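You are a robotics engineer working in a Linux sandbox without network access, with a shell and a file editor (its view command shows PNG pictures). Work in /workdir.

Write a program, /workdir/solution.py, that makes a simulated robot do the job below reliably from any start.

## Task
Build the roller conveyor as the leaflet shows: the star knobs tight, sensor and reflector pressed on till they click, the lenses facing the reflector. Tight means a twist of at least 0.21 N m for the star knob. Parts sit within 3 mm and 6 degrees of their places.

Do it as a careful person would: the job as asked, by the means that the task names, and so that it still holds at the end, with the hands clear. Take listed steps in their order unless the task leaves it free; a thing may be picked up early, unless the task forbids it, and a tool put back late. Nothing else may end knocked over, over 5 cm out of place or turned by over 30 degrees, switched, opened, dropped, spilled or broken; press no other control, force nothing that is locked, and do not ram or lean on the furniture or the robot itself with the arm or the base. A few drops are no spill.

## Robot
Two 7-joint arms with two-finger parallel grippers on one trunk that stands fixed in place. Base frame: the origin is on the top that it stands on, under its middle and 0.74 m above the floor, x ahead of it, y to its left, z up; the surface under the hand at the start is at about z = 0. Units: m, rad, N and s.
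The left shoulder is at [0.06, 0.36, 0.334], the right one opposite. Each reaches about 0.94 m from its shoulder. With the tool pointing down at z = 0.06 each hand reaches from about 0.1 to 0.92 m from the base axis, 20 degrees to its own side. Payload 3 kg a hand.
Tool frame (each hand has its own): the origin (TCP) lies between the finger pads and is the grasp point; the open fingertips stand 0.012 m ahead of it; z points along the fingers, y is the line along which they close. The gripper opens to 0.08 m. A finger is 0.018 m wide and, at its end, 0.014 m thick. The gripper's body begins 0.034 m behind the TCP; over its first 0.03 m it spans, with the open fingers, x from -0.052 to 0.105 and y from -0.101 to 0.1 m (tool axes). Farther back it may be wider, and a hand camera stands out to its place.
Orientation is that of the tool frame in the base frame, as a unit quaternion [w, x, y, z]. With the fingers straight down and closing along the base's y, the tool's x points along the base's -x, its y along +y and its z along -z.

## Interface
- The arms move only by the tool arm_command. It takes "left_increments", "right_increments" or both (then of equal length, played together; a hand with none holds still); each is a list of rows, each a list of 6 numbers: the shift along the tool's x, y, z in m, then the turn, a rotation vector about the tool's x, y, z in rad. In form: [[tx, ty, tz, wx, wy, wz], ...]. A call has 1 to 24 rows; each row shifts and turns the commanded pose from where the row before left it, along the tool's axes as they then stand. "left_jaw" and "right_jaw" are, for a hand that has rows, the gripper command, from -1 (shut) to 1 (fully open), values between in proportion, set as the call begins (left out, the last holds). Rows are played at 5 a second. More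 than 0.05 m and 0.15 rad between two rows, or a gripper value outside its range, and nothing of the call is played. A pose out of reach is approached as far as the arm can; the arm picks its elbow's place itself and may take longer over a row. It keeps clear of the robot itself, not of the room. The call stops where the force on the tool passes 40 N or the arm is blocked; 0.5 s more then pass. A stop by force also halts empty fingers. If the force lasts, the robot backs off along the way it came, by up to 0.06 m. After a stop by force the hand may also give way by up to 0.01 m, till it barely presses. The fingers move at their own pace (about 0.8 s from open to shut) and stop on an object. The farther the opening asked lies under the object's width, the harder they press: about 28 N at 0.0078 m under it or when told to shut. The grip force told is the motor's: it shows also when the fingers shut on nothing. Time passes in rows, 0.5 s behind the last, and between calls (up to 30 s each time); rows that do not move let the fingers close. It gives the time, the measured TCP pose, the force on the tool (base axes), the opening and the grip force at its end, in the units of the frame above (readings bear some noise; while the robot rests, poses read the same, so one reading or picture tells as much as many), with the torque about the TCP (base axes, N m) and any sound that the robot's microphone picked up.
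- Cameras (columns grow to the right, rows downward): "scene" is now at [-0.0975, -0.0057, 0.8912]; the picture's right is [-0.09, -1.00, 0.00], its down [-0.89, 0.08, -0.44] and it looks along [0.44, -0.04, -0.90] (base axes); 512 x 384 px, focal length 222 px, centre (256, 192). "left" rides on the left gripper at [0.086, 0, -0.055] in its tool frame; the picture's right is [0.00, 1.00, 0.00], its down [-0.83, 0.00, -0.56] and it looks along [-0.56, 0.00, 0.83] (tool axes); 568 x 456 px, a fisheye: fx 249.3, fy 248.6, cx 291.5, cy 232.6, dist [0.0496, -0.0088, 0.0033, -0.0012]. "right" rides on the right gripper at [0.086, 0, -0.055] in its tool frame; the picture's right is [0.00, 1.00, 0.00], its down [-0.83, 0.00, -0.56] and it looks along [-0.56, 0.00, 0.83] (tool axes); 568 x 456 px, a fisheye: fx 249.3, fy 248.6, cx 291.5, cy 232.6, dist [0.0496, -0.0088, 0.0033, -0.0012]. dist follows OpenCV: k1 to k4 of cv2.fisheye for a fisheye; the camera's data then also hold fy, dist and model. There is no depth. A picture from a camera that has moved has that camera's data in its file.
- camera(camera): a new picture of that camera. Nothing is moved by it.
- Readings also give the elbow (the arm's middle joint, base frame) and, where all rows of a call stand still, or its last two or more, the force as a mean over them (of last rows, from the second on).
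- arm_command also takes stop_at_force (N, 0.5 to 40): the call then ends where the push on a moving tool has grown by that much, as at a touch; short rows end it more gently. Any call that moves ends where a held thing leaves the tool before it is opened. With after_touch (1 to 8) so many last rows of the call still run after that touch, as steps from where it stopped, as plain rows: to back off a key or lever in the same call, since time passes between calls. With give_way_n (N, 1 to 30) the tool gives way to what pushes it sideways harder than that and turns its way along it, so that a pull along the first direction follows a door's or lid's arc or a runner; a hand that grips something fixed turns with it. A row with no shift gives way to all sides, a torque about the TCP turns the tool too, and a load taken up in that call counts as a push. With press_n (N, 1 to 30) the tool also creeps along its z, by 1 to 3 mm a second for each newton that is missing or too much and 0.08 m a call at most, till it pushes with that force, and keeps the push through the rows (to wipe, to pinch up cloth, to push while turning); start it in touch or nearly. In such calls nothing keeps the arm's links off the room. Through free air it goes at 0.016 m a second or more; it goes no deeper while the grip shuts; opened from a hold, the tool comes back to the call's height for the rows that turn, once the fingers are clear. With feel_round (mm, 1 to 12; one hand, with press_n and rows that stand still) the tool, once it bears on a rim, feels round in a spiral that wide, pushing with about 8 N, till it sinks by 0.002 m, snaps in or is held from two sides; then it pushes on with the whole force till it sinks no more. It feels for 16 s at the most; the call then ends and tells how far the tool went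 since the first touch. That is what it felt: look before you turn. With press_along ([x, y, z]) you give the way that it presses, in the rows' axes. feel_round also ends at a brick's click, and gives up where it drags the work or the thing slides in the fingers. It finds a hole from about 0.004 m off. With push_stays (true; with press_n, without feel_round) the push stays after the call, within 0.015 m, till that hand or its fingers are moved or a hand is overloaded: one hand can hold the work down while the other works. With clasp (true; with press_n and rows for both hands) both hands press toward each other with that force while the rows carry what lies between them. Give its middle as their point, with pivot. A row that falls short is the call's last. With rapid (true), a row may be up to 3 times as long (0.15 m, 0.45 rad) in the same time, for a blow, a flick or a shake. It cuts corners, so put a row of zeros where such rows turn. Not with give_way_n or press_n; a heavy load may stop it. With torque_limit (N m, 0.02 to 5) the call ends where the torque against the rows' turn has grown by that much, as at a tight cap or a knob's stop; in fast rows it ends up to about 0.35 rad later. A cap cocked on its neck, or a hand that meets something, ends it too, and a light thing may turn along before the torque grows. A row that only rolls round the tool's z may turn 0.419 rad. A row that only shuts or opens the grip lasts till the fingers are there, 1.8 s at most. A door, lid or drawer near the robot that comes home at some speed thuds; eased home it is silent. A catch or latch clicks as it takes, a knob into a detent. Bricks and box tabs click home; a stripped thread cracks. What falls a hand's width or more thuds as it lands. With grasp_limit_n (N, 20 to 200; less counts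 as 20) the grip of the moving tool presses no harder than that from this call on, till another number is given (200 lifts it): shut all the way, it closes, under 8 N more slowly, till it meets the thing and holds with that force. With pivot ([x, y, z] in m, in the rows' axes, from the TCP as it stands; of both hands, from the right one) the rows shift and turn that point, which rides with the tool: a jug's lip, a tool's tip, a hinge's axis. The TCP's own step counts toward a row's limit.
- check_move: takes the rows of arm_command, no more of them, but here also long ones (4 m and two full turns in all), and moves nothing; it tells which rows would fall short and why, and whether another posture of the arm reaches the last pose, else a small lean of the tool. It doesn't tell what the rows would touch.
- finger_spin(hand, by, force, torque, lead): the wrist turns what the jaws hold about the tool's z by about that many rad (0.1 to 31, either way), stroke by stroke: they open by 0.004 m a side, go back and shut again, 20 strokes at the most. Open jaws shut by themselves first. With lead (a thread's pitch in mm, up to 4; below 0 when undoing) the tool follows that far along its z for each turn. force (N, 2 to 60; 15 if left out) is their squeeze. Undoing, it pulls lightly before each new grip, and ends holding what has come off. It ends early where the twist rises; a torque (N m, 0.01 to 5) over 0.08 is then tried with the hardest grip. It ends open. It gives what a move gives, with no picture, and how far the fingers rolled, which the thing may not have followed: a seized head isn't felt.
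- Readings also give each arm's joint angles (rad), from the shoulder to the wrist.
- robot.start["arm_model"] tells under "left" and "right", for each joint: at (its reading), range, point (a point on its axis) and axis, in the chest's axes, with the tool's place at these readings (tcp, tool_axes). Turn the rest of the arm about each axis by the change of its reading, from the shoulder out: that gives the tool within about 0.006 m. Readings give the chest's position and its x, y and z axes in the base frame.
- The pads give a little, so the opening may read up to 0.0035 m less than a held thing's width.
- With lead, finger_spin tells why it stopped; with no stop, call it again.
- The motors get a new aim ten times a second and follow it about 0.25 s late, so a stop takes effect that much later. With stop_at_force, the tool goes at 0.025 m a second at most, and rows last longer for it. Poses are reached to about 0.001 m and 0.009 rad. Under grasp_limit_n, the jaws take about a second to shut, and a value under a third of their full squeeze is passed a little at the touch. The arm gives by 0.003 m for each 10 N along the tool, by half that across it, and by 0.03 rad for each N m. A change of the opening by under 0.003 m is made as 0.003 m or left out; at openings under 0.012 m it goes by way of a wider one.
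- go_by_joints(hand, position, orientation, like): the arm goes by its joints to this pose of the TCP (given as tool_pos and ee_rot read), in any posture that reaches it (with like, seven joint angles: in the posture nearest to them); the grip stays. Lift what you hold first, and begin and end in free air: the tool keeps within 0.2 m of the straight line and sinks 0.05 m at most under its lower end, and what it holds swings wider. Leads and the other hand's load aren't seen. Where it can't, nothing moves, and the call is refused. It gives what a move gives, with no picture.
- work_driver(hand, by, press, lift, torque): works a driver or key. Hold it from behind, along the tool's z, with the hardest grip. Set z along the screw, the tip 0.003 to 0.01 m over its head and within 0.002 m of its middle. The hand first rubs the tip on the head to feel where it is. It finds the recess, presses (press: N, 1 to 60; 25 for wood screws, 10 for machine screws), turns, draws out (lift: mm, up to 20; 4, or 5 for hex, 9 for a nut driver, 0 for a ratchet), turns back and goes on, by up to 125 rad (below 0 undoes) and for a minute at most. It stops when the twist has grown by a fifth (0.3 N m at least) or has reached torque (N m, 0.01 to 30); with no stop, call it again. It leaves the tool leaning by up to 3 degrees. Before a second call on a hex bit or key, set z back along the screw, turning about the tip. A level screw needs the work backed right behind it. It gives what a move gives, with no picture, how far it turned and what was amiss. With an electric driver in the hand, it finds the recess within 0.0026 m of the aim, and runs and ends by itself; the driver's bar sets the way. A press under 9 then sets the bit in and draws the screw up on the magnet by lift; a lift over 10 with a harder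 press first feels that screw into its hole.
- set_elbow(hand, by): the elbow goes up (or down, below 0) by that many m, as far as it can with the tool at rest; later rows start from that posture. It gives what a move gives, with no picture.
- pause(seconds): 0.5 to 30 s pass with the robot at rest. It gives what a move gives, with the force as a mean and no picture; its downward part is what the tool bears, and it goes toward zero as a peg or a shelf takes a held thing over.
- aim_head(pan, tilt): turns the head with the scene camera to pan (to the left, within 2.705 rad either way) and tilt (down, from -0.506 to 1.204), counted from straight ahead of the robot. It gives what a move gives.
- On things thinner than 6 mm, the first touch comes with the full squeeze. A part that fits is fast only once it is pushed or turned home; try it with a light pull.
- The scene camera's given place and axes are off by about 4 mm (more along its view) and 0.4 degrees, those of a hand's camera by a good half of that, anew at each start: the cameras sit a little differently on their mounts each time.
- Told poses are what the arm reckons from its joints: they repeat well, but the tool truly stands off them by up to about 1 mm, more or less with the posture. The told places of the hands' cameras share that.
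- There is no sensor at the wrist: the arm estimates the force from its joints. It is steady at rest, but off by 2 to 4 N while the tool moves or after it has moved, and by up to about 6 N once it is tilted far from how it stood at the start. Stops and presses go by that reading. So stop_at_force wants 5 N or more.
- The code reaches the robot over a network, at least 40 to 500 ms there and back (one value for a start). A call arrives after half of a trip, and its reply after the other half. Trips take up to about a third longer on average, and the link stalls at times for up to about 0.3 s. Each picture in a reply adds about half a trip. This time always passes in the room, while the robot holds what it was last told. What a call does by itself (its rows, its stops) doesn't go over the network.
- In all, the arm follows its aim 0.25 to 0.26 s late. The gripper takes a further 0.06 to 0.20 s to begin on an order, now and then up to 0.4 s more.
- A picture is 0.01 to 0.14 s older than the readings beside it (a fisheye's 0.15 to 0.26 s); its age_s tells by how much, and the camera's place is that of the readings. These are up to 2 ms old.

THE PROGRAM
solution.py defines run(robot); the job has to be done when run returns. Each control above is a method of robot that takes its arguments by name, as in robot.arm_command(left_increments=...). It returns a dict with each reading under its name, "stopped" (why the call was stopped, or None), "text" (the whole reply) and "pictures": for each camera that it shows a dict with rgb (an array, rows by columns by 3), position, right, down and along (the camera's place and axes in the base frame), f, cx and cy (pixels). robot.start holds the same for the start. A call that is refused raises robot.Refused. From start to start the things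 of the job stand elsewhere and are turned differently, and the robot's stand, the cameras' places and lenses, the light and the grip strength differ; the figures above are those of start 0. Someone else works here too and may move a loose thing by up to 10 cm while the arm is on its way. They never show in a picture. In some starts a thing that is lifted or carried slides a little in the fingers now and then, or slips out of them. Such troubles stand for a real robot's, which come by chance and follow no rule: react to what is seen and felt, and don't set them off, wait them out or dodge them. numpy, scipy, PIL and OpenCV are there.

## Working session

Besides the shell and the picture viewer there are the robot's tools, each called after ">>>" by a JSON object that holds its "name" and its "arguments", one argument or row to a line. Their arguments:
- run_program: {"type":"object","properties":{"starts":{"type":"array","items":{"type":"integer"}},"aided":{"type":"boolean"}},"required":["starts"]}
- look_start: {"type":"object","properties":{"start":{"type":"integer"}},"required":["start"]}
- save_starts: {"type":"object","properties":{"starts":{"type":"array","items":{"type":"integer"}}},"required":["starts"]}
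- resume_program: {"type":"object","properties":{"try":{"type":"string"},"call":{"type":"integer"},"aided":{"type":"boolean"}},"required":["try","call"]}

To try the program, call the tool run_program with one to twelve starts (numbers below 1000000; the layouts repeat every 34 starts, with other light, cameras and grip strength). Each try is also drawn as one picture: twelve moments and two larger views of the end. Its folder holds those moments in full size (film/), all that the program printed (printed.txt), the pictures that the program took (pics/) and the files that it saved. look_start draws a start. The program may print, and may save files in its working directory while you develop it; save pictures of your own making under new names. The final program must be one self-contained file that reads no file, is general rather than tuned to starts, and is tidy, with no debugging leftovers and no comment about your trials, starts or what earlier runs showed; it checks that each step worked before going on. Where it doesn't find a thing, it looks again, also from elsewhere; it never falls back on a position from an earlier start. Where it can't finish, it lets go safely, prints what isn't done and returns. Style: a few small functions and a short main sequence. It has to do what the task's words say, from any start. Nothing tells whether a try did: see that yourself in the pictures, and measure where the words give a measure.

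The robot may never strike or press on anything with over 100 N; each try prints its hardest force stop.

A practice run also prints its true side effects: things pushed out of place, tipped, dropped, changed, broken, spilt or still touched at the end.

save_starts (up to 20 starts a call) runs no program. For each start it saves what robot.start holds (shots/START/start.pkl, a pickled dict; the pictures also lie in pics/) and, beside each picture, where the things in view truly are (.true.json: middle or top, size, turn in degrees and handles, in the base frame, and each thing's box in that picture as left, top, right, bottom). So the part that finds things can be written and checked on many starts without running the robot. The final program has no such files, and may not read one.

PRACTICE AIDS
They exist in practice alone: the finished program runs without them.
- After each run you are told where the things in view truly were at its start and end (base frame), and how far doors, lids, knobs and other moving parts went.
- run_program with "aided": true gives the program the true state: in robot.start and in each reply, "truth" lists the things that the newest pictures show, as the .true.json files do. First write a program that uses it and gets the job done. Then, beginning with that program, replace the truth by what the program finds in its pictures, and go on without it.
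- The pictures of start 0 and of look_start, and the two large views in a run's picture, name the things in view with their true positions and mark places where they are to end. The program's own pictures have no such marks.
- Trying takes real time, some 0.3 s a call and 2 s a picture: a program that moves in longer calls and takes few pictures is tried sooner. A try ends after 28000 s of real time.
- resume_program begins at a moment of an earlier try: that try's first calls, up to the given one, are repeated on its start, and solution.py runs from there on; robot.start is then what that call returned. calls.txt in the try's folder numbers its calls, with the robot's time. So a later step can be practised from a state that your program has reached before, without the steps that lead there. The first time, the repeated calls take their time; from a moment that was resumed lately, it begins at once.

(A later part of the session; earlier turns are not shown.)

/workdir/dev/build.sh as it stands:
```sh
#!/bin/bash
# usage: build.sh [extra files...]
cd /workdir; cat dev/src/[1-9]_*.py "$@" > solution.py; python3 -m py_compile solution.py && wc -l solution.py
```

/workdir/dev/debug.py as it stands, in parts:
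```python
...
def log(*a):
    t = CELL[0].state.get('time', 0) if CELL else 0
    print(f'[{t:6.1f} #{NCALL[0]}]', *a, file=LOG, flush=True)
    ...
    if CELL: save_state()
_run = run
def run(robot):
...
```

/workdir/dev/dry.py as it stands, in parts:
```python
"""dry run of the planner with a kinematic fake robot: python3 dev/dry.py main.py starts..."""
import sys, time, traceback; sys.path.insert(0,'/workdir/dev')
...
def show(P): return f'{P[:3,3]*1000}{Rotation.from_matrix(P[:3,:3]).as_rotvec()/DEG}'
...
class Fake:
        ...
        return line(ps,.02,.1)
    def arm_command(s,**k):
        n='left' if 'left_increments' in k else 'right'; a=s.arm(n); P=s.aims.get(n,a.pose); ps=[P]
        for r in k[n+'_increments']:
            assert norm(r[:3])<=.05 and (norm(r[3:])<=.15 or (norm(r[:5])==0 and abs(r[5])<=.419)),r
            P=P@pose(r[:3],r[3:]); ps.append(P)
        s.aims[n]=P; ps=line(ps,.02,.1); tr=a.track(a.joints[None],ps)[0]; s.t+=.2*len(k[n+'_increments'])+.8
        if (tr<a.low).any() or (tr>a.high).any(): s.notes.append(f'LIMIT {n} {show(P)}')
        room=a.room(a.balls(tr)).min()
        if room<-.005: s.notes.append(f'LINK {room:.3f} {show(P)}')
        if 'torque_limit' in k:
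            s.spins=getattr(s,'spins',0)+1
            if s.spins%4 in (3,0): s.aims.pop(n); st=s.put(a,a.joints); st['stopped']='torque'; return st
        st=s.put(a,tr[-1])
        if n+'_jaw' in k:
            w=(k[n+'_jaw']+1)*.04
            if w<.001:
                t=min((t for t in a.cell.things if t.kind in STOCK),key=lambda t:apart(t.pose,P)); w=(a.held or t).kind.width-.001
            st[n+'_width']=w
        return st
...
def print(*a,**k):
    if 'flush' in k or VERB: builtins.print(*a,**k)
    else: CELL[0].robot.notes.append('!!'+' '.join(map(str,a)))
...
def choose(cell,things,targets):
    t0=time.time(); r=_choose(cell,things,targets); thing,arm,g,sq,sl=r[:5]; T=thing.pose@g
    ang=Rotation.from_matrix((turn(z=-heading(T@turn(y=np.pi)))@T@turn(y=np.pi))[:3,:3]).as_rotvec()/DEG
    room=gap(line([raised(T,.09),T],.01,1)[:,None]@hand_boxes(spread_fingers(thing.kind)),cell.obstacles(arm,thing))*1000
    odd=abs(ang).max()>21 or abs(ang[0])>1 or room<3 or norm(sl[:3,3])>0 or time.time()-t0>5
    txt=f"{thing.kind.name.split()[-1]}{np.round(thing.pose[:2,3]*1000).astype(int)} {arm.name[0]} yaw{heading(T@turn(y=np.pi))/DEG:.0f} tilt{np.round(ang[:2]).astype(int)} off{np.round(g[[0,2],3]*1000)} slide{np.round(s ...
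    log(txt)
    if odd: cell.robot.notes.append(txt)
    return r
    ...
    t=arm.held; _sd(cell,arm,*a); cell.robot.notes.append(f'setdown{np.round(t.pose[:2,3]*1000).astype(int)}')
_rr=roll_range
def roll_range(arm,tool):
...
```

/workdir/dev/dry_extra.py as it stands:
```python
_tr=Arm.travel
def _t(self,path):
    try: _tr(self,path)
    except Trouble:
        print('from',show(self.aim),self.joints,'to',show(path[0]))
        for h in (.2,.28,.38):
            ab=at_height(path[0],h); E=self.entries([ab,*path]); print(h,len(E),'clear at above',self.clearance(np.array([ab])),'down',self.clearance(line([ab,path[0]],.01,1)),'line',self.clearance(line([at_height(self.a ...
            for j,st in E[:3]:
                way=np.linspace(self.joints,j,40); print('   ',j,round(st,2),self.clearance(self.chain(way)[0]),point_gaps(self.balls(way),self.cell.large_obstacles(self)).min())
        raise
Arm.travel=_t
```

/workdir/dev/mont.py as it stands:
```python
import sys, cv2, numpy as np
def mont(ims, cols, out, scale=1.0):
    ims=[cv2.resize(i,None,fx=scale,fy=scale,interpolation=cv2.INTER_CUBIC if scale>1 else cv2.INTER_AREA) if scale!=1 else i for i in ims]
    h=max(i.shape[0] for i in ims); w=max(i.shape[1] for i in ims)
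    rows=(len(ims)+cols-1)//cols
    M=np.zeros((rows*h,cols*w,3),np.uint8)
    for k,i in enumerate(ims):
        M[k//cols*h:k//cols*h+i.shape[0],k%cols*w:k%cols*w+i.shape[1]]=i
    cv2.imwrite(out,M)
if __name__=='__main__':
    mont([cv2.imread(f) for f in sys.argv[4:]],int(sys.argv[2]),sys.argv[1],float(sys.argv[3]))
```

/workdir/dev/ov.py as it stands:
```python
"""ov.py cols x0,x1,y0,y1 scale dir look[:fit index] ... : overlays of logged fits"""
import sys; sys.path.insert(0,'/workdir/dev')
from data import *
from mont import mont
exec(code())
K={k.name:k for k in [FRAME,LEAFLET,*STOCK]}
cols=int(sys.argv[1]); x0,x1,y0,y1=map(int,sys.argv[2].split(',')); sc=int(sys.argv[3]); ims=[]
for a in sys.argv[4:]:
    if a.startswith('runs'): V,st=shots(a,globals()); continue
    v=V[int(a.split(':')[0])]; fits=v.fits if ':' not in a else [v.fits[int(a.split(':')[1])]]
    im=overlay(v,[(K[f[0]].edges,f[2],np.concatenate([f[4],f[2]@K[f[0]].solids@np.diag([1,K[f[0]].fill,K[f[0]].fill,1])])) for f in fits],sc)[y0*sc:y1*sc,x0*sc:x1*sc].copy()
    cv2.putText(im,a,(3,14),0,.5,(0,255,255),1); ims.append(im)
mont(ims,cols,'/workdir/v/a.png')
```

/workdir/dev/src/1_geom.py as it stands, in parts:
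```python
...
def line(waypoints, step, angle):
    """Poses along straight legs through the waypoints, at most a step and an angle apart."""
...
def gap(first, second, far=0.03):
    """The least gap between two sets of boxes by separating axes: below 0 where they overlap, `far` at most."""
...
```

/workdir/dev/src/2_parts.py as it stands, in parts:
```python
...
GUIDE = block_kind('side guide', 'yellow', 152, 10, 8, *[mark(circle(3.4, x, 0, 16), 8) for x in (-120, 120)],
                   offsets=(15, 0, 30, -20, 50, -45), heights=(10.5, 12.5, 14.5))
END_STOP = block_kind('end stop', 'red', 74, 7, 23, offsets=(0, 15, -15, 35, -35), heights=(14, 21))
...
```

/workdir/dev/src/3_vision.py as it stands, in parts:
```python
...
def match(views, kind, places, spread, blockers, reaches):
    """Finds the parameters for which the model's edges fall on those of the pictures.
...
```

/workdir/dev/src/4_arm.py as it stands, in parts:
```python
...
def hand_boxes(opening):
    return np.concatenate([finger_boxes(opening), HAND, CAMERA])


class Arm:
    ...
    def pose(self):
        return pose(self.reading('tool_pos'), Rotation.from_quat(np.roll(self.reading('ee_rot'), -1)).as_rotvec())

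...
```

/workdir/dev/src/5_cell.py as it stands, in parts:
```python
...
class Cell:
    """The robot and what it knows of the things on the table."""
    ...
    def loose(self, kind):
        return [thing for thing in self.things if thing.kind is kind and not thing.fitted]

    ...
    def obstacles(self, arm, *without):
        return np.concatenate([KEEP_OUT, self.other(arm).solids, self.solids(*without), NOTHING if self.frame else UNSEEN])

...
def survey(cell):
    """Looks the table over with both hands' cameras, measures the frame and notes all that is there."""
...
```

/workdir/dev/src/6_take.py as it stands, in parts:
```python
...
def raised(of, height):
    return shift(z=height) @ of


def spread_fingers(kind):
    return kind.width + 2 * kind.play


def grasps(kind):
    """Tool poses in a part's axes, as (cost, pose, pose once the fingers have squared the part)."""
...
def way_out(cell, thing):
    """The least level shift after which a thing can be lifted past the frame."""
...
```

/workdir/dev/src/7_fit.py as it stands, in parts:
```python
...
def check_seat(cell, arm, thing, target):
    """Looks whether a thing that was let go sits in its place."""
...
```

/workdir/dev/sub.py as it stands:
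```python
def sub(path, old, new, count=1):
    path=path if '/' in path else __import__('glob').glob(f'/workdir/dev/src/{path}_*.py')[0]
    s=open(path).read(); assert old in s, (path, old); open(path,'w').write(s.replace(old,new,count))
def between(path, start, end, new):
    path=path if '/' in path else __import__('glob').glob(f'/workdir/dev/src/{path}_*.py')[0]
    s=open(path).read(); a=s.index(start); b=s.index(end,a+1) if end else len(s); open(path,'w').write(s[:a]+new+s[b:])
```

```bash
cd /workdir && PYTHONPATH=dev python3 - <<'E'
from sub import *
sub('dev/dry.py',"_rr=roll_range","""def check_seat(cell,arm,thing,target): thing.pose=target; thing.fitted=True
_rr=roll_range""")
E
cat > /tmp/d.py <<'E'
def run(robot):
    cell=Cell(robot); survey(cell)
    for t in cell.loose(GUIDE):
        res=[]
        sl=way_out(cell,t)
        others=[u for u in cell.loose(GUIDE) if u is not t]
        for cost,g,sq in grasps(GUIDE):
            tool=t.pose@g
            h=line([raised(tool,.09),tool],.012,1)[:,None]@hand_boxes(spread_fingers(GUIDE))
            res.append((gap(h,cell.obstacles(cell.arms[0],t,*others),.008)*1000,cost,g))
        res.sort(key=lambda r:-r[0])
        print(show(t.pose),'slide',sl[:2,3]*1000,'to frame',gap(t.solids,cell.frame.solids)*1000,[(round(r[0],1),round(r[1],1),round(r[2][0,3]*1000)) for r in res[:3]],flush=True)
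E
python3 dev/dry.py /tmp/d.py 9 10 13 & python3 dev/dry.py /tmp/d.py 17 22 29; wait; python3 - <<'E'
import cv2
from PIL import Image
ims=[]
for s in (9,10,13,17,22,29):
    im=cv2.imread(f'/workdir/shots/{s}/pics/000_scene.png'); ims.append(cv2.resize(im[130:290,150:370],None,fx=2.2,fy=2.2,interpolation=cv2.INTER_CUBIC))
import sys; sys.path.insert(0,'/workdir/dev')
from mont import mont
mont(ims,3,'/workdir/v/a.png')
E
```

```text
[223.  57.   8.][  0.   0. -89.] slide [0. 0.] to frame 30.0 [(np.float64(5.8), 1.3, -15), (np.float64(5.8), 1.4, 0), (np.float64(5.8), 1.5, -30)]
[208. -64.   8.][ -0.  -0. -93.] slide [0. 0.] to frame 30.0 [(8.0, 0.9, -15), (8.0, 0.3, 0), (8.0, 0.5, 0)]
[284. -73.   8.][  0.   0. -86.] slide [-14.1  14.1] to frame -3.9999999999999982 [(np.float64(1.5), 2.4, -50), (np.float64(1.2), 2.5, -45), (np.float64(1.2), 1.9, -50)]
17 ok sim62s real5s calls20 push0 
[286. -30.   8.][ -0.  -0. -94.] slide [-14.1  14.1] to frame -3.9999999999999982 [(np.float64(-0.5), 2.2, 50), (np.float64(-0.5), 2.4, 50), (np.float64(-0.8), 2.2, 45)]
9 ok sim61s real4s calls20 push0 
[221.  -3.   8.][ -0.  -0. -91.] slide [0. 0.] to frame 30.0 [(np.float64(5.7), 1.7, -50), (np.float64(5.6), 1.8, -45), (np.float64(5.4), 1.5, -30)]
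[179.  69.   8.][  0.   0. -79.] slide [0. 0.] to frame 30.0 [(8.0, 1.1, -50), (8.0, 1.3, -50), (8.0, 1.1, -45)]
[283.  71.   8.][ -0.  -0. -96.] slide [-20.   0.] to frame -4.0 [(np.float64(3.7), 2.1, 50), (np.float64(3.1), 2.2, 45), (np.float64(2.6), 2.5, 45)]
10 ok sim58s real4s calls18 push0 
[275.  43.   8.][ -0.  -0. -92.] slide [0. 0.] to frame 4.701368231028888 [(np.float64(4.2), 1.7, 50), (np.float64(4.2), 1.8, 45), (np.float64(4.1), 1.5, 30)]
22 ok sim61s real4s calls20 push0 
[194.  51.   8.][ -0.  -0. -92.] slide [0. 0.] to frame 30.0 [(8.0, 0.7, -15), (8.0, 0.9, -15), (8.0, 1.0, 0)]
[204.  84.   8.][  0.   0. -83.] slide [0. 0.] to frame 30.0 [(8.0, 0.2, -15), (8.0, 0.4, -15), (8.0, 0.7, -15)]
[270.  73.   8.][ -0.  -0. -96.] slide [-7.1  7.1] to frame 1.1698186961442079 [(np.float64(5.4), 1.7, 50), (np.float64(5.3), 1.8, 45), (np.float64(5.0), 1.5, 30)]
13 ok sim58s real4s calls18 push0 
[284.  69.   8.][ -0.  -0. -95.] slide [-14.1  14.1] to frame -4.0 [(np.float64(2.4), 2.4, 50), (np.float64(1.9), 2.5, 45), (np.float64(1.9), 2.1, 50)]
29 ok sim61s real4s calls20 push0 
```

View /workdir/v/a.png

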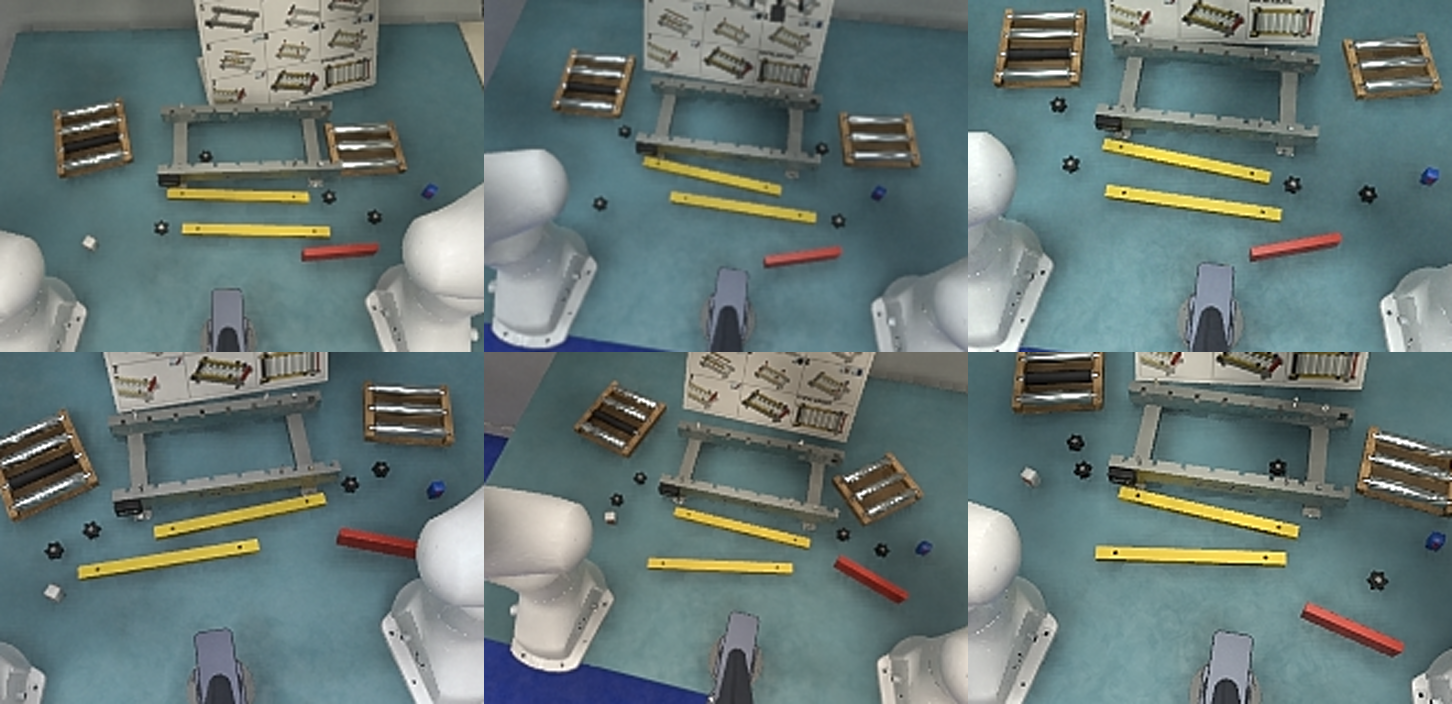

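```bash
cd /workdir && PYTHONPATH=dev python3 - <<'E'
from sub import *
sub('2',"offsets=(15, 0, 30, -20, 50, -45), heights","play=0.0035, offsets=(15, 0, 30, -20, 50, 70, -45), heights")
sub('dev/dry.py',"or room<3 or time.time()-t0>5","or room<2 or time.time()-t0>15") if False else None
s=open('/workdir/dev/dry.py').read()
s=s.replace("room<3 or","room<2 or").replace("time.time()-t0>5","time.time()-t0>12"); open('/workdir/dev/dry.py','w').write(s)
E
dev/build.sh dev/debug.py
(python3 dev/dry.py - $(seq 0 2 33) > /tmp/dry0.txt 2>&1 &) ; (python3 dev/dry.py - $(seq 1 2 33) > /tmp/dry1.txt 2>&1 &) ; sleep 1
```

```text
1390 solution.py
```

>>> {"name": "run_program", "arguments": {
  "starts": [5,25,16,9]
}}

```text
start 5: the program ran to its end; ended at 451 s after 251 calls; force stops 0; side effects: none; picture: runs/016_start5/film.png
truly, at the start (base frame, m): drive roller middle [0.441, 0.267, 0.02], turned -97.0 degrees; steel roller middle [0.395, 0.273, 0.02], turned -97.0 degrees; steel roller middle [0.487, 0.262, 0.02], turned -97.0 degrees; steel roller middle [0.532, 0.256, 0.02], turned -97.0 degrees; steel roller middle [0.358, -0.399, 0.02], turned -90.0 degrees; steel roller middle [0.404, -0.399, 0.02], turned -90.0 degrees; steel roller middle [0.45, -0.399, 0.02], turned -90.0 degrees; side guide middle [0.189, -0.065, 0.008], turned -78.0 degrees; side guide middle [0.275, -0.07, 0.008], turned -88.0 degrees; end stop middle [0.206, -0.314, 0.023], turned 6.0 degrees; star knob middle [0.176, 0.193, 0.012], turned -112.0 degrees; star knob middle [0.257, -0.256, 0.012], turned -75.0 degrees; star knob middle [0.278, 0.201, 0.012], turned -61.0 degrees; star knob middle [0.284, -0.336, 0.012], turned -68.0 degrees; light sensor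 middle [0.281, -0.403, 0.018], turned -104.0 degrees; reflector middle [0.214, 0.283, 0.018], turned -83.0 degrees
truly, at the end (base frame, m): drive roller middle [0.408, 0.113, 0.052], turned 0.0 degrees; steel roller middle [0.407, 0.065, 0.052], turned 0.0 degrees; steel roller middle [0.407, -0.079, 0.052], turned -180.0 degrees; steel roller middle [0.407, -0.007, 0.064], turned 2.0 degrees; steel roller middle [0.358, -0.399, 0.02], turned -90.0 degrees; steel roller middle [0.408, -0.031, 0.052], turned 0.0 degrees; steel roller middle [0.408, 0.018, 0.052], turned 0.0 degrees; side guide middle [0.189, -0.065, 0.008], turned -78.0 degrees; side guide middle [0.275, -0.07, 0.008], turned -88.0 degrees; end stop middle [0.206, -0.314, 0.023], turned 6.0 degrees; star knob middle [0.176, 0.193, 0.012], turned -112.0 degrees; star knob middle [0.257, -0.256, 0.012], turned -75.0 degrees; star knob middle [0.278, 0.201, 0.012], turned -61.0 degrees; star knob middle [0.284, -0.336, 0.012], turned -68.0 degrees; light sensor middle [0.281, -0.403, 0.018], turned -104.0 degrees; reflector middle [0.214, 0.283, 0.018], turned -83.0 degrees
steel roller 2: the left hand was held up: stopped in row 4 (left hand): the held thing left the tool; the commanded pose is now the measured one
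steel roller 3: the steel roller does not sit in its place
steel roller 3: the left hand was held up: None
steel roller 3: the left hand was held up: None
steel roller 3: the steel roller is no longer where it was
Stopped: gave up on the steel roller 3. Not done: steel roller 3, steel roller 4, steel roller 5, steel roller 6, far side guide, near side guide, star knob 1, star knob 2, star knob 3, star knob 4, light sensor, reflector, end stop.

start 25: the program ran to its end; ended at 360 s after 187 calls; force stops 1, the hardest at 43 N; side effects: none; picture: runs/016_start25/film.png
truly, at the start (base frame, m): drive roller middle [0.441, 0.396, 0.02], turned -75.0 degrees; steel roller middle [0.397, 0.384, 0.02], turned -75.0 degrees; steel roller middle [0.485, 0.408, 0.02], turned -75.0 degrees; steel roller middle [0.53, 0.42, 0.02], turned -75.0 degrees; steel roller middle [0.42, -0.334, 0.02], turned -62.0 degrees; steel roller middle [0.461, -0.312, 0.02], turned -62.0 degrees; steel roller middle [0.502, -0.291, 0.02], turned -62.0 degrees; side guide middle [0.193, 0.097, 0.008], turned -88.0 degrees; side guide middle [0.252, 0.021, 0.008], turned -89.0 degrees; end stop middle [0.165, -0.226, 0.023], turned 36.0 degrees; star knob middle [0.17, 0.291, 0.012], turned -109.0 degrees; star knob middle [0.291, -0.179, 0.012], turned -115.0 degrees; star knob middle [0.301, 0.315, 0.012], turned -65.0 degrees; star knob middle [0.269, -0.233, 0.012], turned -99.0 degrees; light sensor middle [0.293, -0.301, 0.018], turned -109.0 degrees; reflector middle [0.229, 0.293, 0.018], turned -66.0 degrees
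truly, at the end (base frame, m): steel roller middle [0.319, -0.38, 0.013], turned -179.0 degrees; steel roller middle [0.42, -0.334, 0.02], turned -62.0 degrees; steel roller middle [0.461, -0.312, 0.02], turned -62.0 degrees; side guide middle [0.193, 0.097, 0.008], turned -88.0 degrees; side guide middle [0.252, 0.021, 0.008], turned -89.0 degrees; end stop middle [0.165, -0.226, 0.023], turned 36.0 degrees; star knob middle [0.17, 0.291, 0.012], turned -109.0 degrees; star knob middle [0.291, -0.179, 0.012], turned -115.0 degrees; star knob middle [0.301, 0.315, 0.012], turned -65.0 degrees; star knob middle [0.269, -0.233, 0.012], turned -99.0 degrees; light sensor middle [0.293, -0.301, 0.018], turned -109.0 degrees; reflector middle [0.229, 0.293, 0.018], turned -66.0 degrees; roller holder middle [0.461, -0.312, 0.011], turned -62.0 degrees
steel roller 2: the steel roller does not sit in its place
steel roller 2: the left hand was held up: None
steel roller 2: the right hand was held up: None
steel roller 2: the left hand was held up: stopped in row 20 (left hand): the force on the tool passed its limit at 43 N (the readings are from after the stop); the commanded pose is now the measured one
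Stopped: gave up on the steel roller 2. Not done: steel roller 2, steel roller 3, steel roller 4, steel roller 5, steel roller 6, far side guide, near side guide, star knob 1, star knob 2, star knob 3, star knob 4, light sensor, reflector, end stop.

start 16: the program ran to its end; ended at 445 s after 235 calls; force stops 1, the hardest at 40 N; side effects: none; picture: runs/016_start16/film.png
truly, at the start (base frame, m): drive roller middle [0.491, 0.412, 0.02], turned -112.0 degrees; steel roller middle [0.448, 0.429, 0.02], turned -112.0 degrees; steel roller middle [0.534, 0.395, 0.02], turned -112.0 degrees; steel roller middle [0.577, 0.378, 0.02], turned -112.0 degrees; steel roller middle [0.487, -0.287, 0.02], turned -95.0 degrees; steel roller middle [0.533, -0.291, 0.02], turned -95.0 degrees; steel roller middle [0.579, -0.295, 0.02], turned -95.0 degrees; side guide middle [0.165, 0.055, 0.008], turned -103.0 degrees; side guide middle [0.238, 0.092, 0.008], turned -90.0 degrees; end stop middle [0.23, -0.269, 0.023], turned 15.0 degrees; star knob middle [0.239, 0.315, 0.012], turned -99.0 degrees; star knob middle [0.381, -0.177, 0.012], turned -84.0 degrees; star knob middle [0.347, 0.323, 0.012], turned -115.0 degrees; star knob middle [0.2, -0.132, 0.012], turned -64.0 degrees; light sensor middle [0.396, -0.29, 0.018], turned -81.0 degrees; reflector middle [0.261, 0.406, 0.018], turned -72.0 degrees
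truly, at the end (base frame, m): drive roller middle [0.406, 0.213, 0.052], turned -180.0 degrees; steel roller middle [0.408, 0.165, 0.052], turned -180.0 degrees; steel roller middle [0.406, 0.117, 0.052], turned 0.0 degrees; steel roller middle [0.407, 0.069, 0.052], turned 180.0 degrees; steel roller middle [0.408, -0.027, 0.052], turned 0.0 degrees; steel roller middle [0.407, 0.046, 0.064], turned 180.0 degrees; steel roller middle [0.406, 0.021, 0.052], turned 0.0 degrees; side guide middle [0.165, 0.055, 0.008], turned -103.0 degrees; side guide middle [0.238, 0.092, 0.008], turned -90.0 degrees; end stop middle [0.23, -0.269, 0.023], turned 15.0 degrees; star knob middle [0.239, 0.315, 0.012], turned -99.0 degrees; star knob middle [0.381, -0.177, 0.012], turned -84.0 degrees; star knob middle [0.347, 0.323, 0.012], turned -115.0 degrees; star knob middle [0.2, -0.132, 0.012], turned -64.0 degrees; light sensor middle [0.396, -0.29, 0.018], turned -81.0 degrees; reflector middle [0.261, 0.406, 0.018], turned -72.0 degrees
steel roller 4: the steel roller does not sit in its place
steel roller 4: no hand gets at the steel roller
steel roller 4: the right hand was held up: None
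steel roller 4: the right hand was held up: None
Stopped: gave up on the steel roller 4. Not done: steel roller 4, steel roller 5, steel roller 6, far side guide, near side guide, star knob 1, star knob 2, star knob 3, star knob 4, light sensor, reflector, end stop.

start 9: the program ran to its end; ended at 265 s after 135 calls; force stops 0; side effects: none; picture: runs/016_start9/film.png
truly, at the start (base frame, m): drive roller middle [0.424, 0.298, 0.02], turned -77.0 degrees; steel roller middle [0.379, 0.288, 0.02], turned -77.0 degrees; steel roller middle [0.469, 0.308, 0.02], turned -77.0 degrees; steel roller middle [0.514, 0.318, 0.02], turned -77.0 degrees; steel roller middle [0.349, -0.324, 0.02], turned -89.0 degrees; steel roller middle [0.395, -0.323, 0.02], turned -89.0 degrees; steel roller middle [0.441, -0.322, 0.02], turned -89.0 degrees; side guide middle [0.208, -0.064, 0.008], turned -93.0 degrees; side guide middle [0.286, -0.03, 0.008], turned -94.0 degrees; end stop middle [0.153, -0.226, 0.023], turned 3.0 degrees; star knob middle [0.217, 0.131, 0.012], turned -118.0 degrees; star knob middle [0.274, -0.225, 0.012], turned -56.0 degrees; star knob middle [0.381, 0.039, 0.012], turned -97.0 degrees; star knob middle [0.226, -0.313, 0.012], turned -70.0 degrees; light sensor middle [0.279, -0.443, 0.018], turned -126.0 degrees; reflector middle [0.188, 0.271, 0.018], turned -120.0 degrees
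truly, at the end (base frame, m): drive roller middle [0.424, 0.298, 0.02], turned -77.0 degrees; steel roller middle [0.379, 0.288, 0.02], turned -77.0 degrees; steel roller middle [0.469, 0.308, 0.02], turned -77.0 degrees; steel roller middle [0.514, 0.318, 0.02], turned -77.0 degrees; steel roller middle [0.349, -0.324, 0.02], turned -89.0 degrees; steel roller middle [0.395, -0.323, 0.02], turned -89.0 degrees; steel roller middle [0.441, -0.322, 0.02], turned -89.0 degrees; side guide middle [0.208, -0.064, 0.008], turned -93.0 degrees; side guide middle [0.286, -0.03, 0.008], turned -94.0 degrees; end stop middle [0.153, -0.226, 0.023], turned 3.0 degrees; star knob middle [0.217, 0.131, 0.012], turned -118.0 degrees; star knob middle [0.274, -0.225, 0.012], turned -56.0 degrees; star knob middle [0.376, -0.035, 0.012], turned -100.0 degrees; star knob middle [0.226, -0.313, 0.012], turned -70.0 degrees; light sensor middle [0.279, -0.443, 0.018], turned -126.0 degrees; reflector middle [0.188, 0.271, 0.018], turned -120.0 degrees
drive roller: the star knob is no longer where it was
drive roller: the star knob is no longer where it was
drive roller: the star knob is no longer where it was
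drive roller: the star knob is no longer where it was
Stopped: gave up on the drive roller. Not done: drive roller, steel roller 1, steel roller 2, steel roller 3, steel roller 4, steel roller 5, steel roller 6, far side guide, near side guide, star knob 1, star knob 2, star knob 3, star knob 4, light sensor, reflector, end stop.
```

```bash
cd /workdir; cat /tmp/dry0.txt /tmp/dry1.txt | sort -n | cut -c1-520
```

```text
0 ok sim602s real165s calls310 push0 guide[237 -37] r yaw-83 tilt[9 0] off[-15.  14.] slide[0 0] room6.2 8s | guide[165   5] l yaw94 tilt[  0 -30] off[70. 14.] slide[0 0] room7.6 6s | !!near side guide: the left arm finds no way to [0.3 0.  0.1] | setdown[200  10] | knob[315 162] l yaw120 tilt[5 0] off[ 0. 14.] slide[0 0] room4.0 24s | LIMIT left [331.   89.  153.5][-90.  155.9   0. ] | knob[ 282 -390] l yaw7 tilt[0 0] off[ 0. 10.] slide[0 0] room9.5 22s | knob[ 330 -260] l yaw-120 tilt[0 0] off[ 0. 18.] slide[-14 
1 ok sim577s real81s calls295 push0 guide[265  42] r yaw89 tilt[-9  0] off[15. 14.] slide[0 0] room5.6 4s | knob[234 355] r yaw160 tilt[0 0] off[ 0. 10.] slide[0 0] room9.5 15s | knob[349 266] l yaw100 tilt[9 0] off[ 0. 14.] slide[0 0] room5.2 15s | range[  0. 120.] | sensor[ 192 -267] l yaw-36 tilt[-13  30] off[ 0. 18.] slide[0 0] room4.7 1s | reflector[306 388] l yaw10 tilt[ 0 30] off[ 0. 18.] slide[0 0] room21.1 2s
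2 ok sim450s real202s calls237 push0 knob[ 388 -153] r yaw-38 tilt[0 0] off[ 0. 10.] slide[0 0] room1.9 4s | setdown[ 380 -320] | guide[260  77] r yaw91 tilt[-9  0] off[15. 14.] slide[0 0] room6.2 3s | knob[ 380 -320] r yaw82 tilt[0 0] off[ 0. 10.] slide[0 0] room9.5 14s | knob[178 308] r yaw-180 tilt[  0 -30] off[ 0. 10.] slide[0 0] room6.6 30s | !!star knob 3: there is no free spot for the star knob | knob[178 308] r yaw-180 tilt[  0 -30] off[ 0. 10.] slide[0 0] room6.6 25s | !!star knob 3: there is no free spot 
3 ok sim494s real147s calls262 push0 guide[189  27] r yaw-93 tilt[0 0] off[-70.  12.] slide[0 0] room8.5 27s | guide[266  26] r yaw96 tilt[-9  0] off[15. 14.] slide[-7  7] room4.9 13s | knob[300 289] r yaw-26 tilt[0 0] off[ 0. 10.] slide[0 0] room8.4 14s | knob[195 333] r yaw153 tilt[  0 -30] off[ 0. 10.] slide[0 0] room6.6 14s | !!star knob 4: there is no free spot for the star knob | knob[195 333] r yaw153 tilt[  0 -30] off[ 0. 10.] slide[0 0] room6.6 14s | !!star knob 4: there is no free spot for the star knob |
4 ok sim596s real72s calls309 push0 setdown[560 490] | guide[234  79] r yaw92 tilt[-5  0] off[15. 14.] slide[0 0] room4.0 3s
5 ok sim580s real111s calls298 push0 roller[487 262] l yaw83 tilt[0 0] off[0. 7.] slide[0 0] room2.4 12s | guide[275 -70] l yaw-88 tilt[9 0] off[-15.  14.] slide[0 0] room4.0 6s | sensor[ 281 -403] r yaw-14 tilt[ 0 30] off[ 0. 18.] slide[0 0] room21.1 11s | reflector[214 283] r yaw7 tilt[ 0 30] off[ 0. 18.] slide[0 0] room7.1 4s | !!end stop: no hand gets at the end stop | !!end stop: no hand gets at the end stop | !!end stop: no hand gets at the end stop | !!end stop: no hand gets at the end stop | !!Stopped: gave
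6 ok sim570s real184s calls294 push0 guide[261 156] r yaw84 tilt[-9  0] off[15. 14.] slide[0 0] room6.2 4s | LIMIT left [483.  289.  153.2][155.9 -90.   -0. ] | knob[ 251 -130] r yaw-136 tilt[0 0] off[ 0. 10.] slide[0 0] room9.5 74s | knob[266 427] r yaw3 tilt[5 0] off[ 0. 10.] slide[0 0] room6.5 40s | knob[307 351] r yaw134 tilt[5 0] off[ 0. 17.] slide[ 0 10] room2.7 18s | reflector[231 512] l yaw30 tilt[ 0 45] off[ 0. 18.] slide[0 0] room21.2 2s | stop[147  -8] l yaw87 tilt[ 13 -20] off[-35.  21.] slide[0 0] room
7 ok sim71s real57s calls30 push0 !!drive roller: no hand gets at the star knob | !!drive roller: no hand gets at the star knob | !!drive roller: no hand gets at the star knob | !!drive roller: no hand gets at the star knob | !!Stopped: gave up on the drive roller. Not done: drive roller, steel roller 1, steel roller 2, steel roller 3, steel roller 4, steel roller 5, steel roller 6, far side guide, near side guide, star knob 1, star knob 2, star knob 3, star knob 4, light sensor, reflector, end stop.
8 ok sim552s real110s calls282 push0 guide[261  47] r yaw-90 tilt[9 0] off[-15.  14.] slide[0 0] room6.2 10s | knob[ 395 -197] r yaw86 tilt[0 0] off[ 0. 10.] slide[0 0] room9.5 13s | knob[274 262] r yaw-30 tilt[0 0] off[ 0. 14.] slide[0 0] room5.5 25s | knob[346 339] r yaw-113 tilt[0 0] off[ 0. 10.] slide[0 0] room9.5 18s | knob[ 307 -153] r yaw-148 tilt[0 0] off[ 0. 18.] slide[-7  7] room3.0 7s | range[-120.    0.] | reflector[287 433] l yaw27 tilt[ 0 30] off[ 0. 18.] slide[0 0] room21.1 4s
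9 ok sim643s real72s calls328 push25 knob[381  39] l yaw143 tilt[0 0] off[ 0. 17.] slide[0 0] room1.6 6s | setdown[380 460] | guide[286 -30] l yaw86 tilt[-13   0] off[70. 14.] slide[-14  14] room3.0 13s | sensor[ 279 -443] r yaw-36 tilt[ 0 30] off[ 0. 18.] slide[0 0] room21.1 3s | reflector[188 271] r yaw-30 tilt[ 0 45] off[ 0. 18.] slide[0 0] room5.3 1s
11 ok sim587s real164s calls298 push0 guide[167 145] r yaw-110 tilt[  0 -10] off[-15.  14.] slide[0 0] room9.1 42s | guide[279 169] r yaw90 tilt[-9  0] off[15. 14.] slide[0 0] room3.4 9s | knob[ 277 -123] r yaw45 tilt[0 0] off[ 0. 10.] slide[0 0] room9.5 22s | range[-120.    0.] | knob[222 356] r yaw-169 tilt[0 0] off[ 0. 10.] slide[0 0] room9.5 27s | knob[334 384] r yaw-90 tilt[0 0] off[ 0. 14.] slide[0 0] room5.5 22s | range[-120.    0.] | reflector[219 492] l yaw25 tilt[ 0 45] off[ 0. 18.] slide[0 0] room21.2 3s
13 ok sim594s real98s calls300 push15 guide[194  51] r yaw-92 tilt[  0 -10] off[-15.  12.] slide[0 0] room7.1 13s | guide[270  73] r yaw84 tilt[-9  0] off[15. 14.] slide[-7  7] room4.8 14s | knob[238 273] r yaw-172 tilt[0 0] off[ 0. 10.] slide[0 0] room9.5 13s | reflector[250 409] l yaw-18 tilt[ 0 45] off[ 0. 18.] slide[0 0] room21.2 4s
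15 ok sim584s real108s calls293 push0 guide[243  53] r yaw-98 tilt[9 0] off[-15.  14.] slide[0 0] room6.2 8s | knob[ 286 -172] l yaw-144 tilt[0 0] off[ 0. 10.] slide[0 0] room8.4 14s | knob[285 296] r yaw78 tilt[0 0] off[ 0. 10.] slide[0 0] room9.5 14s | range[  0. 120.] | reflector[297 382] l yaw-1 tilt[ 0 30] off[ 0. 18.] slide[0 0] room21.1 3s
```

```bash
cd /workdir && pkill -f dry.py; PYTHONPATH=dev python3 - <<'E'
from sub import *
s=open('dev/debug.py').read()
s=s.replace("_run = run","""_print = print
def print(*a):
    log('PRINT', *a); _print(*a)
_run = run""")
open('dev/debug.py','w').write(s)
E
cat > dev/lg.sh <<'E'
#!/bin/bash
# lg.sh run from to : compact log between call numbers
awk -v a=$2 -v b=$3 '{ if (match($0,/#[0-9]+\]/)) n=substr($0,RSTART+1,RLENGTH-2)+0; if (n>=a && n<=b) print }' /workdir/runs/$1/log.txt | sed -E 's/^\[ *[0-9.]+ //; s/arm_command/cmd/; s/ +/ /g; s/stopped in row ([0-9]+) \([a-z]+ hand\): /STOP\1 /; s/the force on the tool changed by as much as was asked/touch/; s/; the commanded pose is now the measured one//; s/\{\}//; s/stop_at_force/saf/; s/'"'"'//g' | cut -c1-${4:-200}
E
chmod +x dev/lg.sh; for r in 016_start5 016_start25 016_start16; do echo $r; grep -n "STOP\|stopped in" runs/$r/log.txt | sed -E 's/^[0-9]+:\[ *[0-9.]+ //; s/arm_command//; s/ +/ /g' | cut -c1-210 | head -9; done
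```

```text
016_start5
#61] left 2 {'stop_at_force': 8} [404.2 112.7 55.6] F [-1.4 4.2 4.4] T 0.17 w 0.0241 stopped in row 2 (left hand): the force on the tool changed by as much as was asked 
#79] left 2 {'stop_at_force': 8} [408.4 64.7 62.2] F [-1.3 3.3 4.1] T 0.22 w 0.0241 stopped in row 2 (left hand): the force on the tool changed by as much as was asked 
#91] left 4 {} [485.3 249.4 76.7] F [1.5 1.9 0.7] T -0.05 w 0.0 stopped in row 4 (left hand): the held thing left the tool; the commanded pose is now the measured one 
#129] right 2 {'stop_at_force': 8} [404.5 17.9 56.9] F [ 1.8 0.4 -0.7] T -0.04 w 0.0241 stopped in row 2 (right hand): the force on the tool changed by as much as was asked 
#147] right 2 {'stop_at_force': 8} [392.3 -30.2 59.7] F [-0.1 -0.5 0.5] T 0.21 w 0.0241 stopped in row 2 (right hand): the force on the tool changed by as much as was asked 
#184] left 3 {'stop_at_force': 8} [408. -31.6 83.4] F [0.8 1.9 1.4] T 0.24 w 0.0245 stopped in row 2 (left hand): the force on the tool changed by as much as was asked 
#221] left 3 {'stop_at_force': 8} [403.6 -31.5 84.1] F [1.1 2. 1.8] T 0.18 w 0.0245 stopped in row 2 (left hand): the force on the tool changed by as much as was asked 
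016_start25
#58] left 2 {'stop_at_force': 8} [408.2 213.6 56.4] F [ 0.1 -0.2 -1.6] T 0.0 w 0.0243 stopped in row 2 (left hand): the force on the tool changed by as much as was asked 
#76] left 2 {'stop_at_force': 8} [407. 165.3 59.1] F [-0.9 0.3 0.1] T 0.14 w 0.0243 stopped in row 2 (left hand): the force on the tool changed by as much as was asked 
#97] right 2 {'stop_at_force': 8} [406.4 118.1 57.4] F [ 1.6 -0.4 -0.4] T 0.06 w 0.0243 stopped in row 2 (right hand): the force on the tool changed by as much as was asked 
#134] left 3 {'stop_at_force': 8} [404.9 117.4 82.9] F [-0.1 0.4 1.2] T -0.09 w 0.0243 stopped in row 2 (left hand): the force on the tool changed by as much as was asked 
#177] left 20 {} [408.6 113. 102.2] F [ 0.3 0.1 -2.8] T -0.04 w 0.0243 stopped in row 20 (left hand): the force on the tool passed its limit at 43 N (the readings are from after the stop); the commanded pose is
016_start16
#61] left 2 {'stop_at_force': 8} [407.1 213. 55.7] F [-0.2 -0.5 -2. ] T 0.13 w 0.0243 stopped in row 2 (left hand): the force on the tool passed its limit at 40 N (the readings are from after the stop); the com
#79] left 2 {'stop_at_force': 8} [408.3 165.1 59.4] F [-0.3 -0.9 -0.9] T 0.06 w 0.0243 stopped in row 2 (left hand): the force on the tool changed by as much as was asked {'stops so far': '1, the hardest at 40 
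#97] left 2 {'stop_at_force': 8} [407.1 117.4 55.9] F [-0.3 -1.8 0.6] T 0.09 w 0.0243 stopped in row 2 (left hand): the force on the tool changed by as much as was asked {'stops so far': '1, the hardest at 40 N
#115] left 2 {'stop_at_force': 8} [407.5 69.3 60.8] F [-1.1 -0.6 -0.3] T 0.04 w 0.0243 stopped in row 2 (left hand): the force on the tool changed by as much as was asked {'stops so far': '1, the hardest at 40 
#195] right 3 {'stop_at_force': 8} [405.9 22.5 82.8] F [-1.5 -1.7 1.5] T 0.08 w 0.0243 stopped in row 2 (right hand): the force on the tool changed by as much as was asked {'stops so far': '1, the hardest at 40
#231] right 3 {'stop_at_force': 8} [407.9 23.6 75.5] F [-1.5 -1.1 1. ] T -0.03 w 0.0243 stopped in row 2 (right hand): the force on the tool changed by as much as was asked {'stops so far': '1, the hardest at 4
```

```bash
cd /workdir && dev/lg.sh 016_start25 90 101; echo; dev/lg.sh 016_start5 84 92; echo;  dev/lg.sh 016_start5 142 151; dev/lg.sh 016_start16 128 137;  dev/lg.sh 016_start9 42 47
```

```text
#90] cmd right 4  [ 501.8 -289.5 76. ] F [ 1.7 1.2 -2.1] T 0.02 w 0.0243 
#91] look right 25
#91] fit steel roller [25] [ 0.21 -0.38 0.01][-0. -0. 0.23] 0.29
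#91] fit steel roller [25] [-1.81 -0.45 1.28][ 0. -0.81 0.4 ] 0.60
#93] cmd right 16  [405.5 116.8 84.5] F [ 1.5 -0.2 -1.2] T 0.07 w 0.0243 
#94] look right 26
#94] fit steel roller [26] [ 0.38 1.17 -0.01][0. 0.01 0.11] 0.57
#94] fit steel roller [26] [0.78 1.3 0.12][ 0.02 -1.58 0.03] 0.48
#94] fit frame [26] [ 0.44 -0.26 -0.49][-0.31 -0.2 -0.01] 0.75
#95] cmd right 2  [405.5 117.6 71.9] F [ 1.4 -0.1 -2.7] T 0.08 w 0.0243 
#96] look right 27
#96] fit steel roller [27] [ 0.11 -0.19 -0. ][ 0. -0. -0.07] 0.55
#96] fit steel roller [27] [ 1.67 -0.17 -0.33][ 0.01 -1.16 -0.07] 0.48
#96] fit frame [27] [ 0.31 -0.31 -0.72][-0.32 -0.33 0.02] 0.80
#97] cmd right 2 {saf: 8} [406.4 118.1 57.4] F [ 1.6 -0.4 -0.4] T 0.06 w 0.0243 STOP2 touch 
#98] cmd right 1 {right_jaw: -0.22499999999999998} [406.2 117.2 57.4] F [ 1.5 0. -0.6] T 0.09 w 0.0314 
#99] cmd right 3  [405.7 117.3 107.3] F [ 1.6 -0.5 -1.8] T 0.07 w 0.0314 
#100] look right 28
#100] fit steel roller [28] [-1.03 -0.2 -5.56][ 0.12 -2.22 0.86] 0.47
#101] cmd right 1 {right_jaw: -0.015000000000000124} [405.8 117.4 107.1] F [ 1.5 -0.5 -1.8] T 0.06 w 0.0394 

#85] cmd left 15  [485.5 249.8 113.4] F [-0.4 0.6 1.2] T 0.08 w 0.0313 
#86] look left 23
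#86] fit steel roller [23] [ 0.36 1.05 -0.09][ 0. -0.39 0.31] 0.42
#87] cmd left 3 {left_jaw: -0.22499999999999998} [486. 250.7 53.3] F [-0.4 0.9 0.5] T 0.09 w 0.0313 
#88] look left 24
#88] fit steel roller [24] [-0.84 0.6 1.67][ 0.03 0.15 -0.26] 0.54
#88] fit steel roller [23, 24] [-0.48 -0.07 0.75][-0.08 -0.02 -0.06] 0.51
#89] cmd left 2 {saf: 12} [485.4 249.1 26.3] F [0.1 0.7 1.5] T 0.14 w 0.0313 
#90] cmd left 1 {left_jaw: -1.0} [485.4 249.1 26.4] F [0.3 0.6 1.5] T 0.1 w 0.0245 
#91] cmd left 4  [485.3 249.4 76.7] F [1.5 1.9 0.7] T -0.05 w 0.0 STOP4 the held thing left the tool 
#92] cmd left 1 {left_jaw: -0.38749999999999996} [485.3 249.4 76.8] F [1.4 2. 0.7] T -0.05 w 0.0241 

#143] cmd right 18  [392.1 -32. 86. ] F [-0.5 0.9 0.1] T 0.03 w 0.0241 
#144] look right 39
#144] fit steel roller [39] [-1.26 1.02 0.01][ 0. -0.02 0.1 ] 0.49
#144] fit steel roller [39] [-0.49 1.29 -0.56][ 0. -2.1 -0.05] 0.63
#144] fit frame [39] [0.51 0.31 0.59][-0.03 -0.01 -0.02] 0.78
#145] cmd right 2  [392.5 -30.5 74.3] F [ 1.2 0.6 -0.2] T 0.11 w 0.0241 
#146] look right 40
#146] fit steel roller [40] [ 0.13 0.24 -0. ][-0. -0. 0.03] 0.56
#146] fit steel roller [40] [ 0.19 0.23 -0.21][ 0. -0.27 0.04] 0.56
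#146] fit frame [40] [0.65 0.47 0.46][-0.04 -0.01 -0. ] 0.75
#147] cmd right 2 {saf: 8} [392.3 -30.2 59.7] F [-0.1 -0.5 0.5] T 0.21 w 0.0241 STOP2 touch 
#148] cmd right 1 {right_jaw: -0.22499999999999998} [392.3 -30.2 59.7] F [ 0.1 -0.8 0.7] T 0.17 w 0.0313 
#149] cmd right 3  [392.4 -30.7 109.4] F [-0.4 -0.9 0. ] T -0.31 w 0.0313 
#150] look right 41
#150] fit steel roller [41] [-0.7 -1.27 -4.92][-0.05 -3.56 0.81] 0.50
#151] cmd right 1 {right_jaw: -0.01749999999999996} [392.4 -30.6 109.3] F [-0.5 -0.9 -0.1] T -0.31 w 0.0394 
#128] cmd right 3 {right_jaw: -0.22499999999999998} [ 579.5 -294.2 54.9] F [ 0.4 -1.2 0.7] T -0.1 w 0.0308 {stops so far: 1, the hardest at 40 N}
#129] look right 36
#129] fit steel roller [36] [-0.44 -0.17 -0.36][-0.01 0.22 0.04] 0.46
#129] fit steel roller [35, 36] [-0.26 -0.04 -0.84][ 0.02 0.55 -0.16] 0.44
#130] cmd right 2 {saf: 12} [ 579.4 -295.4 24.6] F [-1.2 -0.8 2.4] T 0.03 w 0.0308 {stops so far: 1, the hardest at 40 N}
#131] cmd right 1 {right_jaw: -1.0} [ 579.3 -295.4 24.8] F [-1.1 -0.8 2.7] T 0.08 w 0.0243 {stops so far: 1, the hardest at 40 N}
#132] cmd right 4  [ 579.4 -294.6 74.2] F [-1.2 -1.1 -2.8] T -0.15 w 0.0243 {stops so far: 1, the hardest at 40 N}
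#133] look right 37
#133] fit steel roller [37] [ 0.17 -1.18 0. ][0. 0. 0.01] 0.38
#133] fit steel roller [37] [ 2.76 -1.14 0.91][-0.01 -2.87 0.15] 0.49
#135] cmd right 23  [406.6 20.5 84.6] F [ 0.4 -1.7 -1.5] T 0.1 w 0.0243 {stops so far: 1, the hardest at 40 N}
#136] look right 38
#136] fit steel roller [38] [ 0.17 -0.4 0. ][0. 0.01 0.08] 0.49
#136] fit steel roller [38] [ 0.22 -0.48 0.87][0.01 0.6 0.14] 0.53
#136] fit frame [38] [ 0.39 1.04 -0.99][-0.04 -0.1 -0.08] 0.68
#137] cmd right 2  [407.4 21.4 70.6] F [-1.1 -1.6 0. ] T 0.08 w 0.0243 {stops so far: 1, the hardest at 40 N}
#42] cmd left 8  [379.7 49.7 369.4] F [-1.2 1.3 -0.8] T -0.11 w 0.08 
#43] go_by_joints left 0 {hand: left} [497.6 -56.9 370. ] F [-0.7 1.6 0.6] T -0.02 w 0.08 
#45] cmd left 4  [497.4 -56.8 369.7] F [-0.9 1.6 0.5] T -0.01 w 0.08 
#46] look left 10
#46] find leaflet [10] [[ 536.91 -184.05 6.22][-0.08 -0.04 11.79]]
#46] find rack [0, 1, 5, 6] [[446.71 303.08 12.03][ -0.11 -0.15 102.51]]
#46] find rack [0, 1, 5, 6] [[ 395.68 -322.03 12.17][ 0.01 -0.05 91.18]]
#46] find drive roller [0, 1, 5, 6] [[424.26 300.92 19.5 ][ 0.16 -0.13 102.75]]
#46] find steel roller [0, 1, 5, 6] [[468.76 307.8 20.76][ -0.07 0.05 101.76], [379.52 288.08 19.73][ -0.04 0.02 102.08], [513.42 317.98 20.57][ -0.14 0.09 102.5 ], [ 395.53 -324.29 18.45][-0.01 0.02 
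#46] find side guide [0, 1, 5, 6] [[207.52 -62.73 8.32][ 0.19 0.1 86.8 ], [286.51 -28.82 8.63][ 0.1 0.08 86.29]]
#46] find star knob [0, 1, 5, 6] [[217.53 131.46 12.06][ 0.01 -0.07 2.05], [ 226.59 -312.55 11.85][-0.05 -0.01 50.74], [380.61 39.47 12.41][ 0.02 -0.01 25.02], [ 274.22 -223.37 12.33][-0.05 -0.02 5.31
#46] find light sensor [0, 1, 5, 6] [[ 279.67 -442.43 18.97][ -0.03 0.16 149.83]]
#46] find reflector [0, 1, 5, 6] [[188.45 271.18 18.12][ 0.26 -0.11 147.78]]
#46] find end stop [0, 1, 5, 6] [[ 153.06 -225.1 23.02][ 0.71 0.4 92.44]]
#47] go_by_joints left 0 {hand: left} [380.5 39.5 200. ] F [-1.7 1.1 1.1] T 0.08 w 0.08 
```

```bash
cd /workdir && dev/lg.sh 016_start9 48 78 150| grep -v "find \(rack\|.*roller\|side\|light\|refl\|end\|leaf\)" | grep -v "cmd\|go_by"; grep "find star" runs/016_start9/log.txt | cut -c1-290; python3 dev/ov.py 3 130,450,30,400 2 runs/016_start25 25:1 26:0 28 runs/016_start9 11 17 23
```

```text
#50] look left 11
#50] fit star knob [11] [-0.61 -0.7 -0.25][-0.12 -0.08 -2.16] 0.63
#52] look left 12
#52] fit star knob [12] [ 0.22 -0.29 -0.06][ 0.03 -0. 0.28] 0.03
#60] look left 13
#63] look left 14
#69] look right 15
#72] look right 16
#75] look right 17
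#75] find star knob [13, 14, 15, 16] [[ 226.67 -312.37 11.99][ -0.08 -0.01 108.21], [ 274.12 -223.59 11.82][-0.04 -0.03 3.88], [217.47 131.42 11.62][ 
#78] look right 18
#78] fit star knob [18] [ 0.87 -0.41 -0.34][0.06 0.03 2.11] 0.61
[  66.8 #46] find star knob [0, 1, 5, 6] ['[217.53 131.46  12.06][ 0.01 -0.07  2.05]', '[ 226.59 -312.55   11.85][-0.05 -0.01 50.74]', '[380.61  39.47  12.41][ 0.02 -0.01 25.02]', '[ 274.22 -223.37   12.33][-0.05 -0.02  5.31]']
[ 135.3 #75] find star knob [13, 14, 15, 16] ['[ 226.67 -312.37   11.99][ -0.08  -0.01 108.21]', '[ 274.12 -223.59   11.82][-0.04 -0.03  3.88]', '[217.47 131.42  11.62][ 0.04 -0.07  2.99]', '[375.24 -34.21  11.93][-0.04 -0.04 78.67]']
[ 185.8 #102] find star knob [20, 21, 22, 23] ['[217.4  131.7   11.53][-0.05 -0.05 60.96]', '[ 226.71 -312.98   11.32][-0.03  0.   51.4 ]', '[375.64 -34.14  12.11][-0.    0.   78.99]', '[ 274.53 -223.68   11.67][-0.04 -0.01 64.66]']
[ 237.9 #126] find star knob [27, 28, 29, 30] ['[ 226.63 -312.8    11.47][-0.    0.02 49.38]', '[217.53 131.51  11.7 ][-0.01 -0.04  2.42]', '[375.69 -34.42  11.88][ 0.04  0.01 79.  ]', '[ 274.11 -223.72   11.8 ][-0.05 -0.02  4.98]']
```

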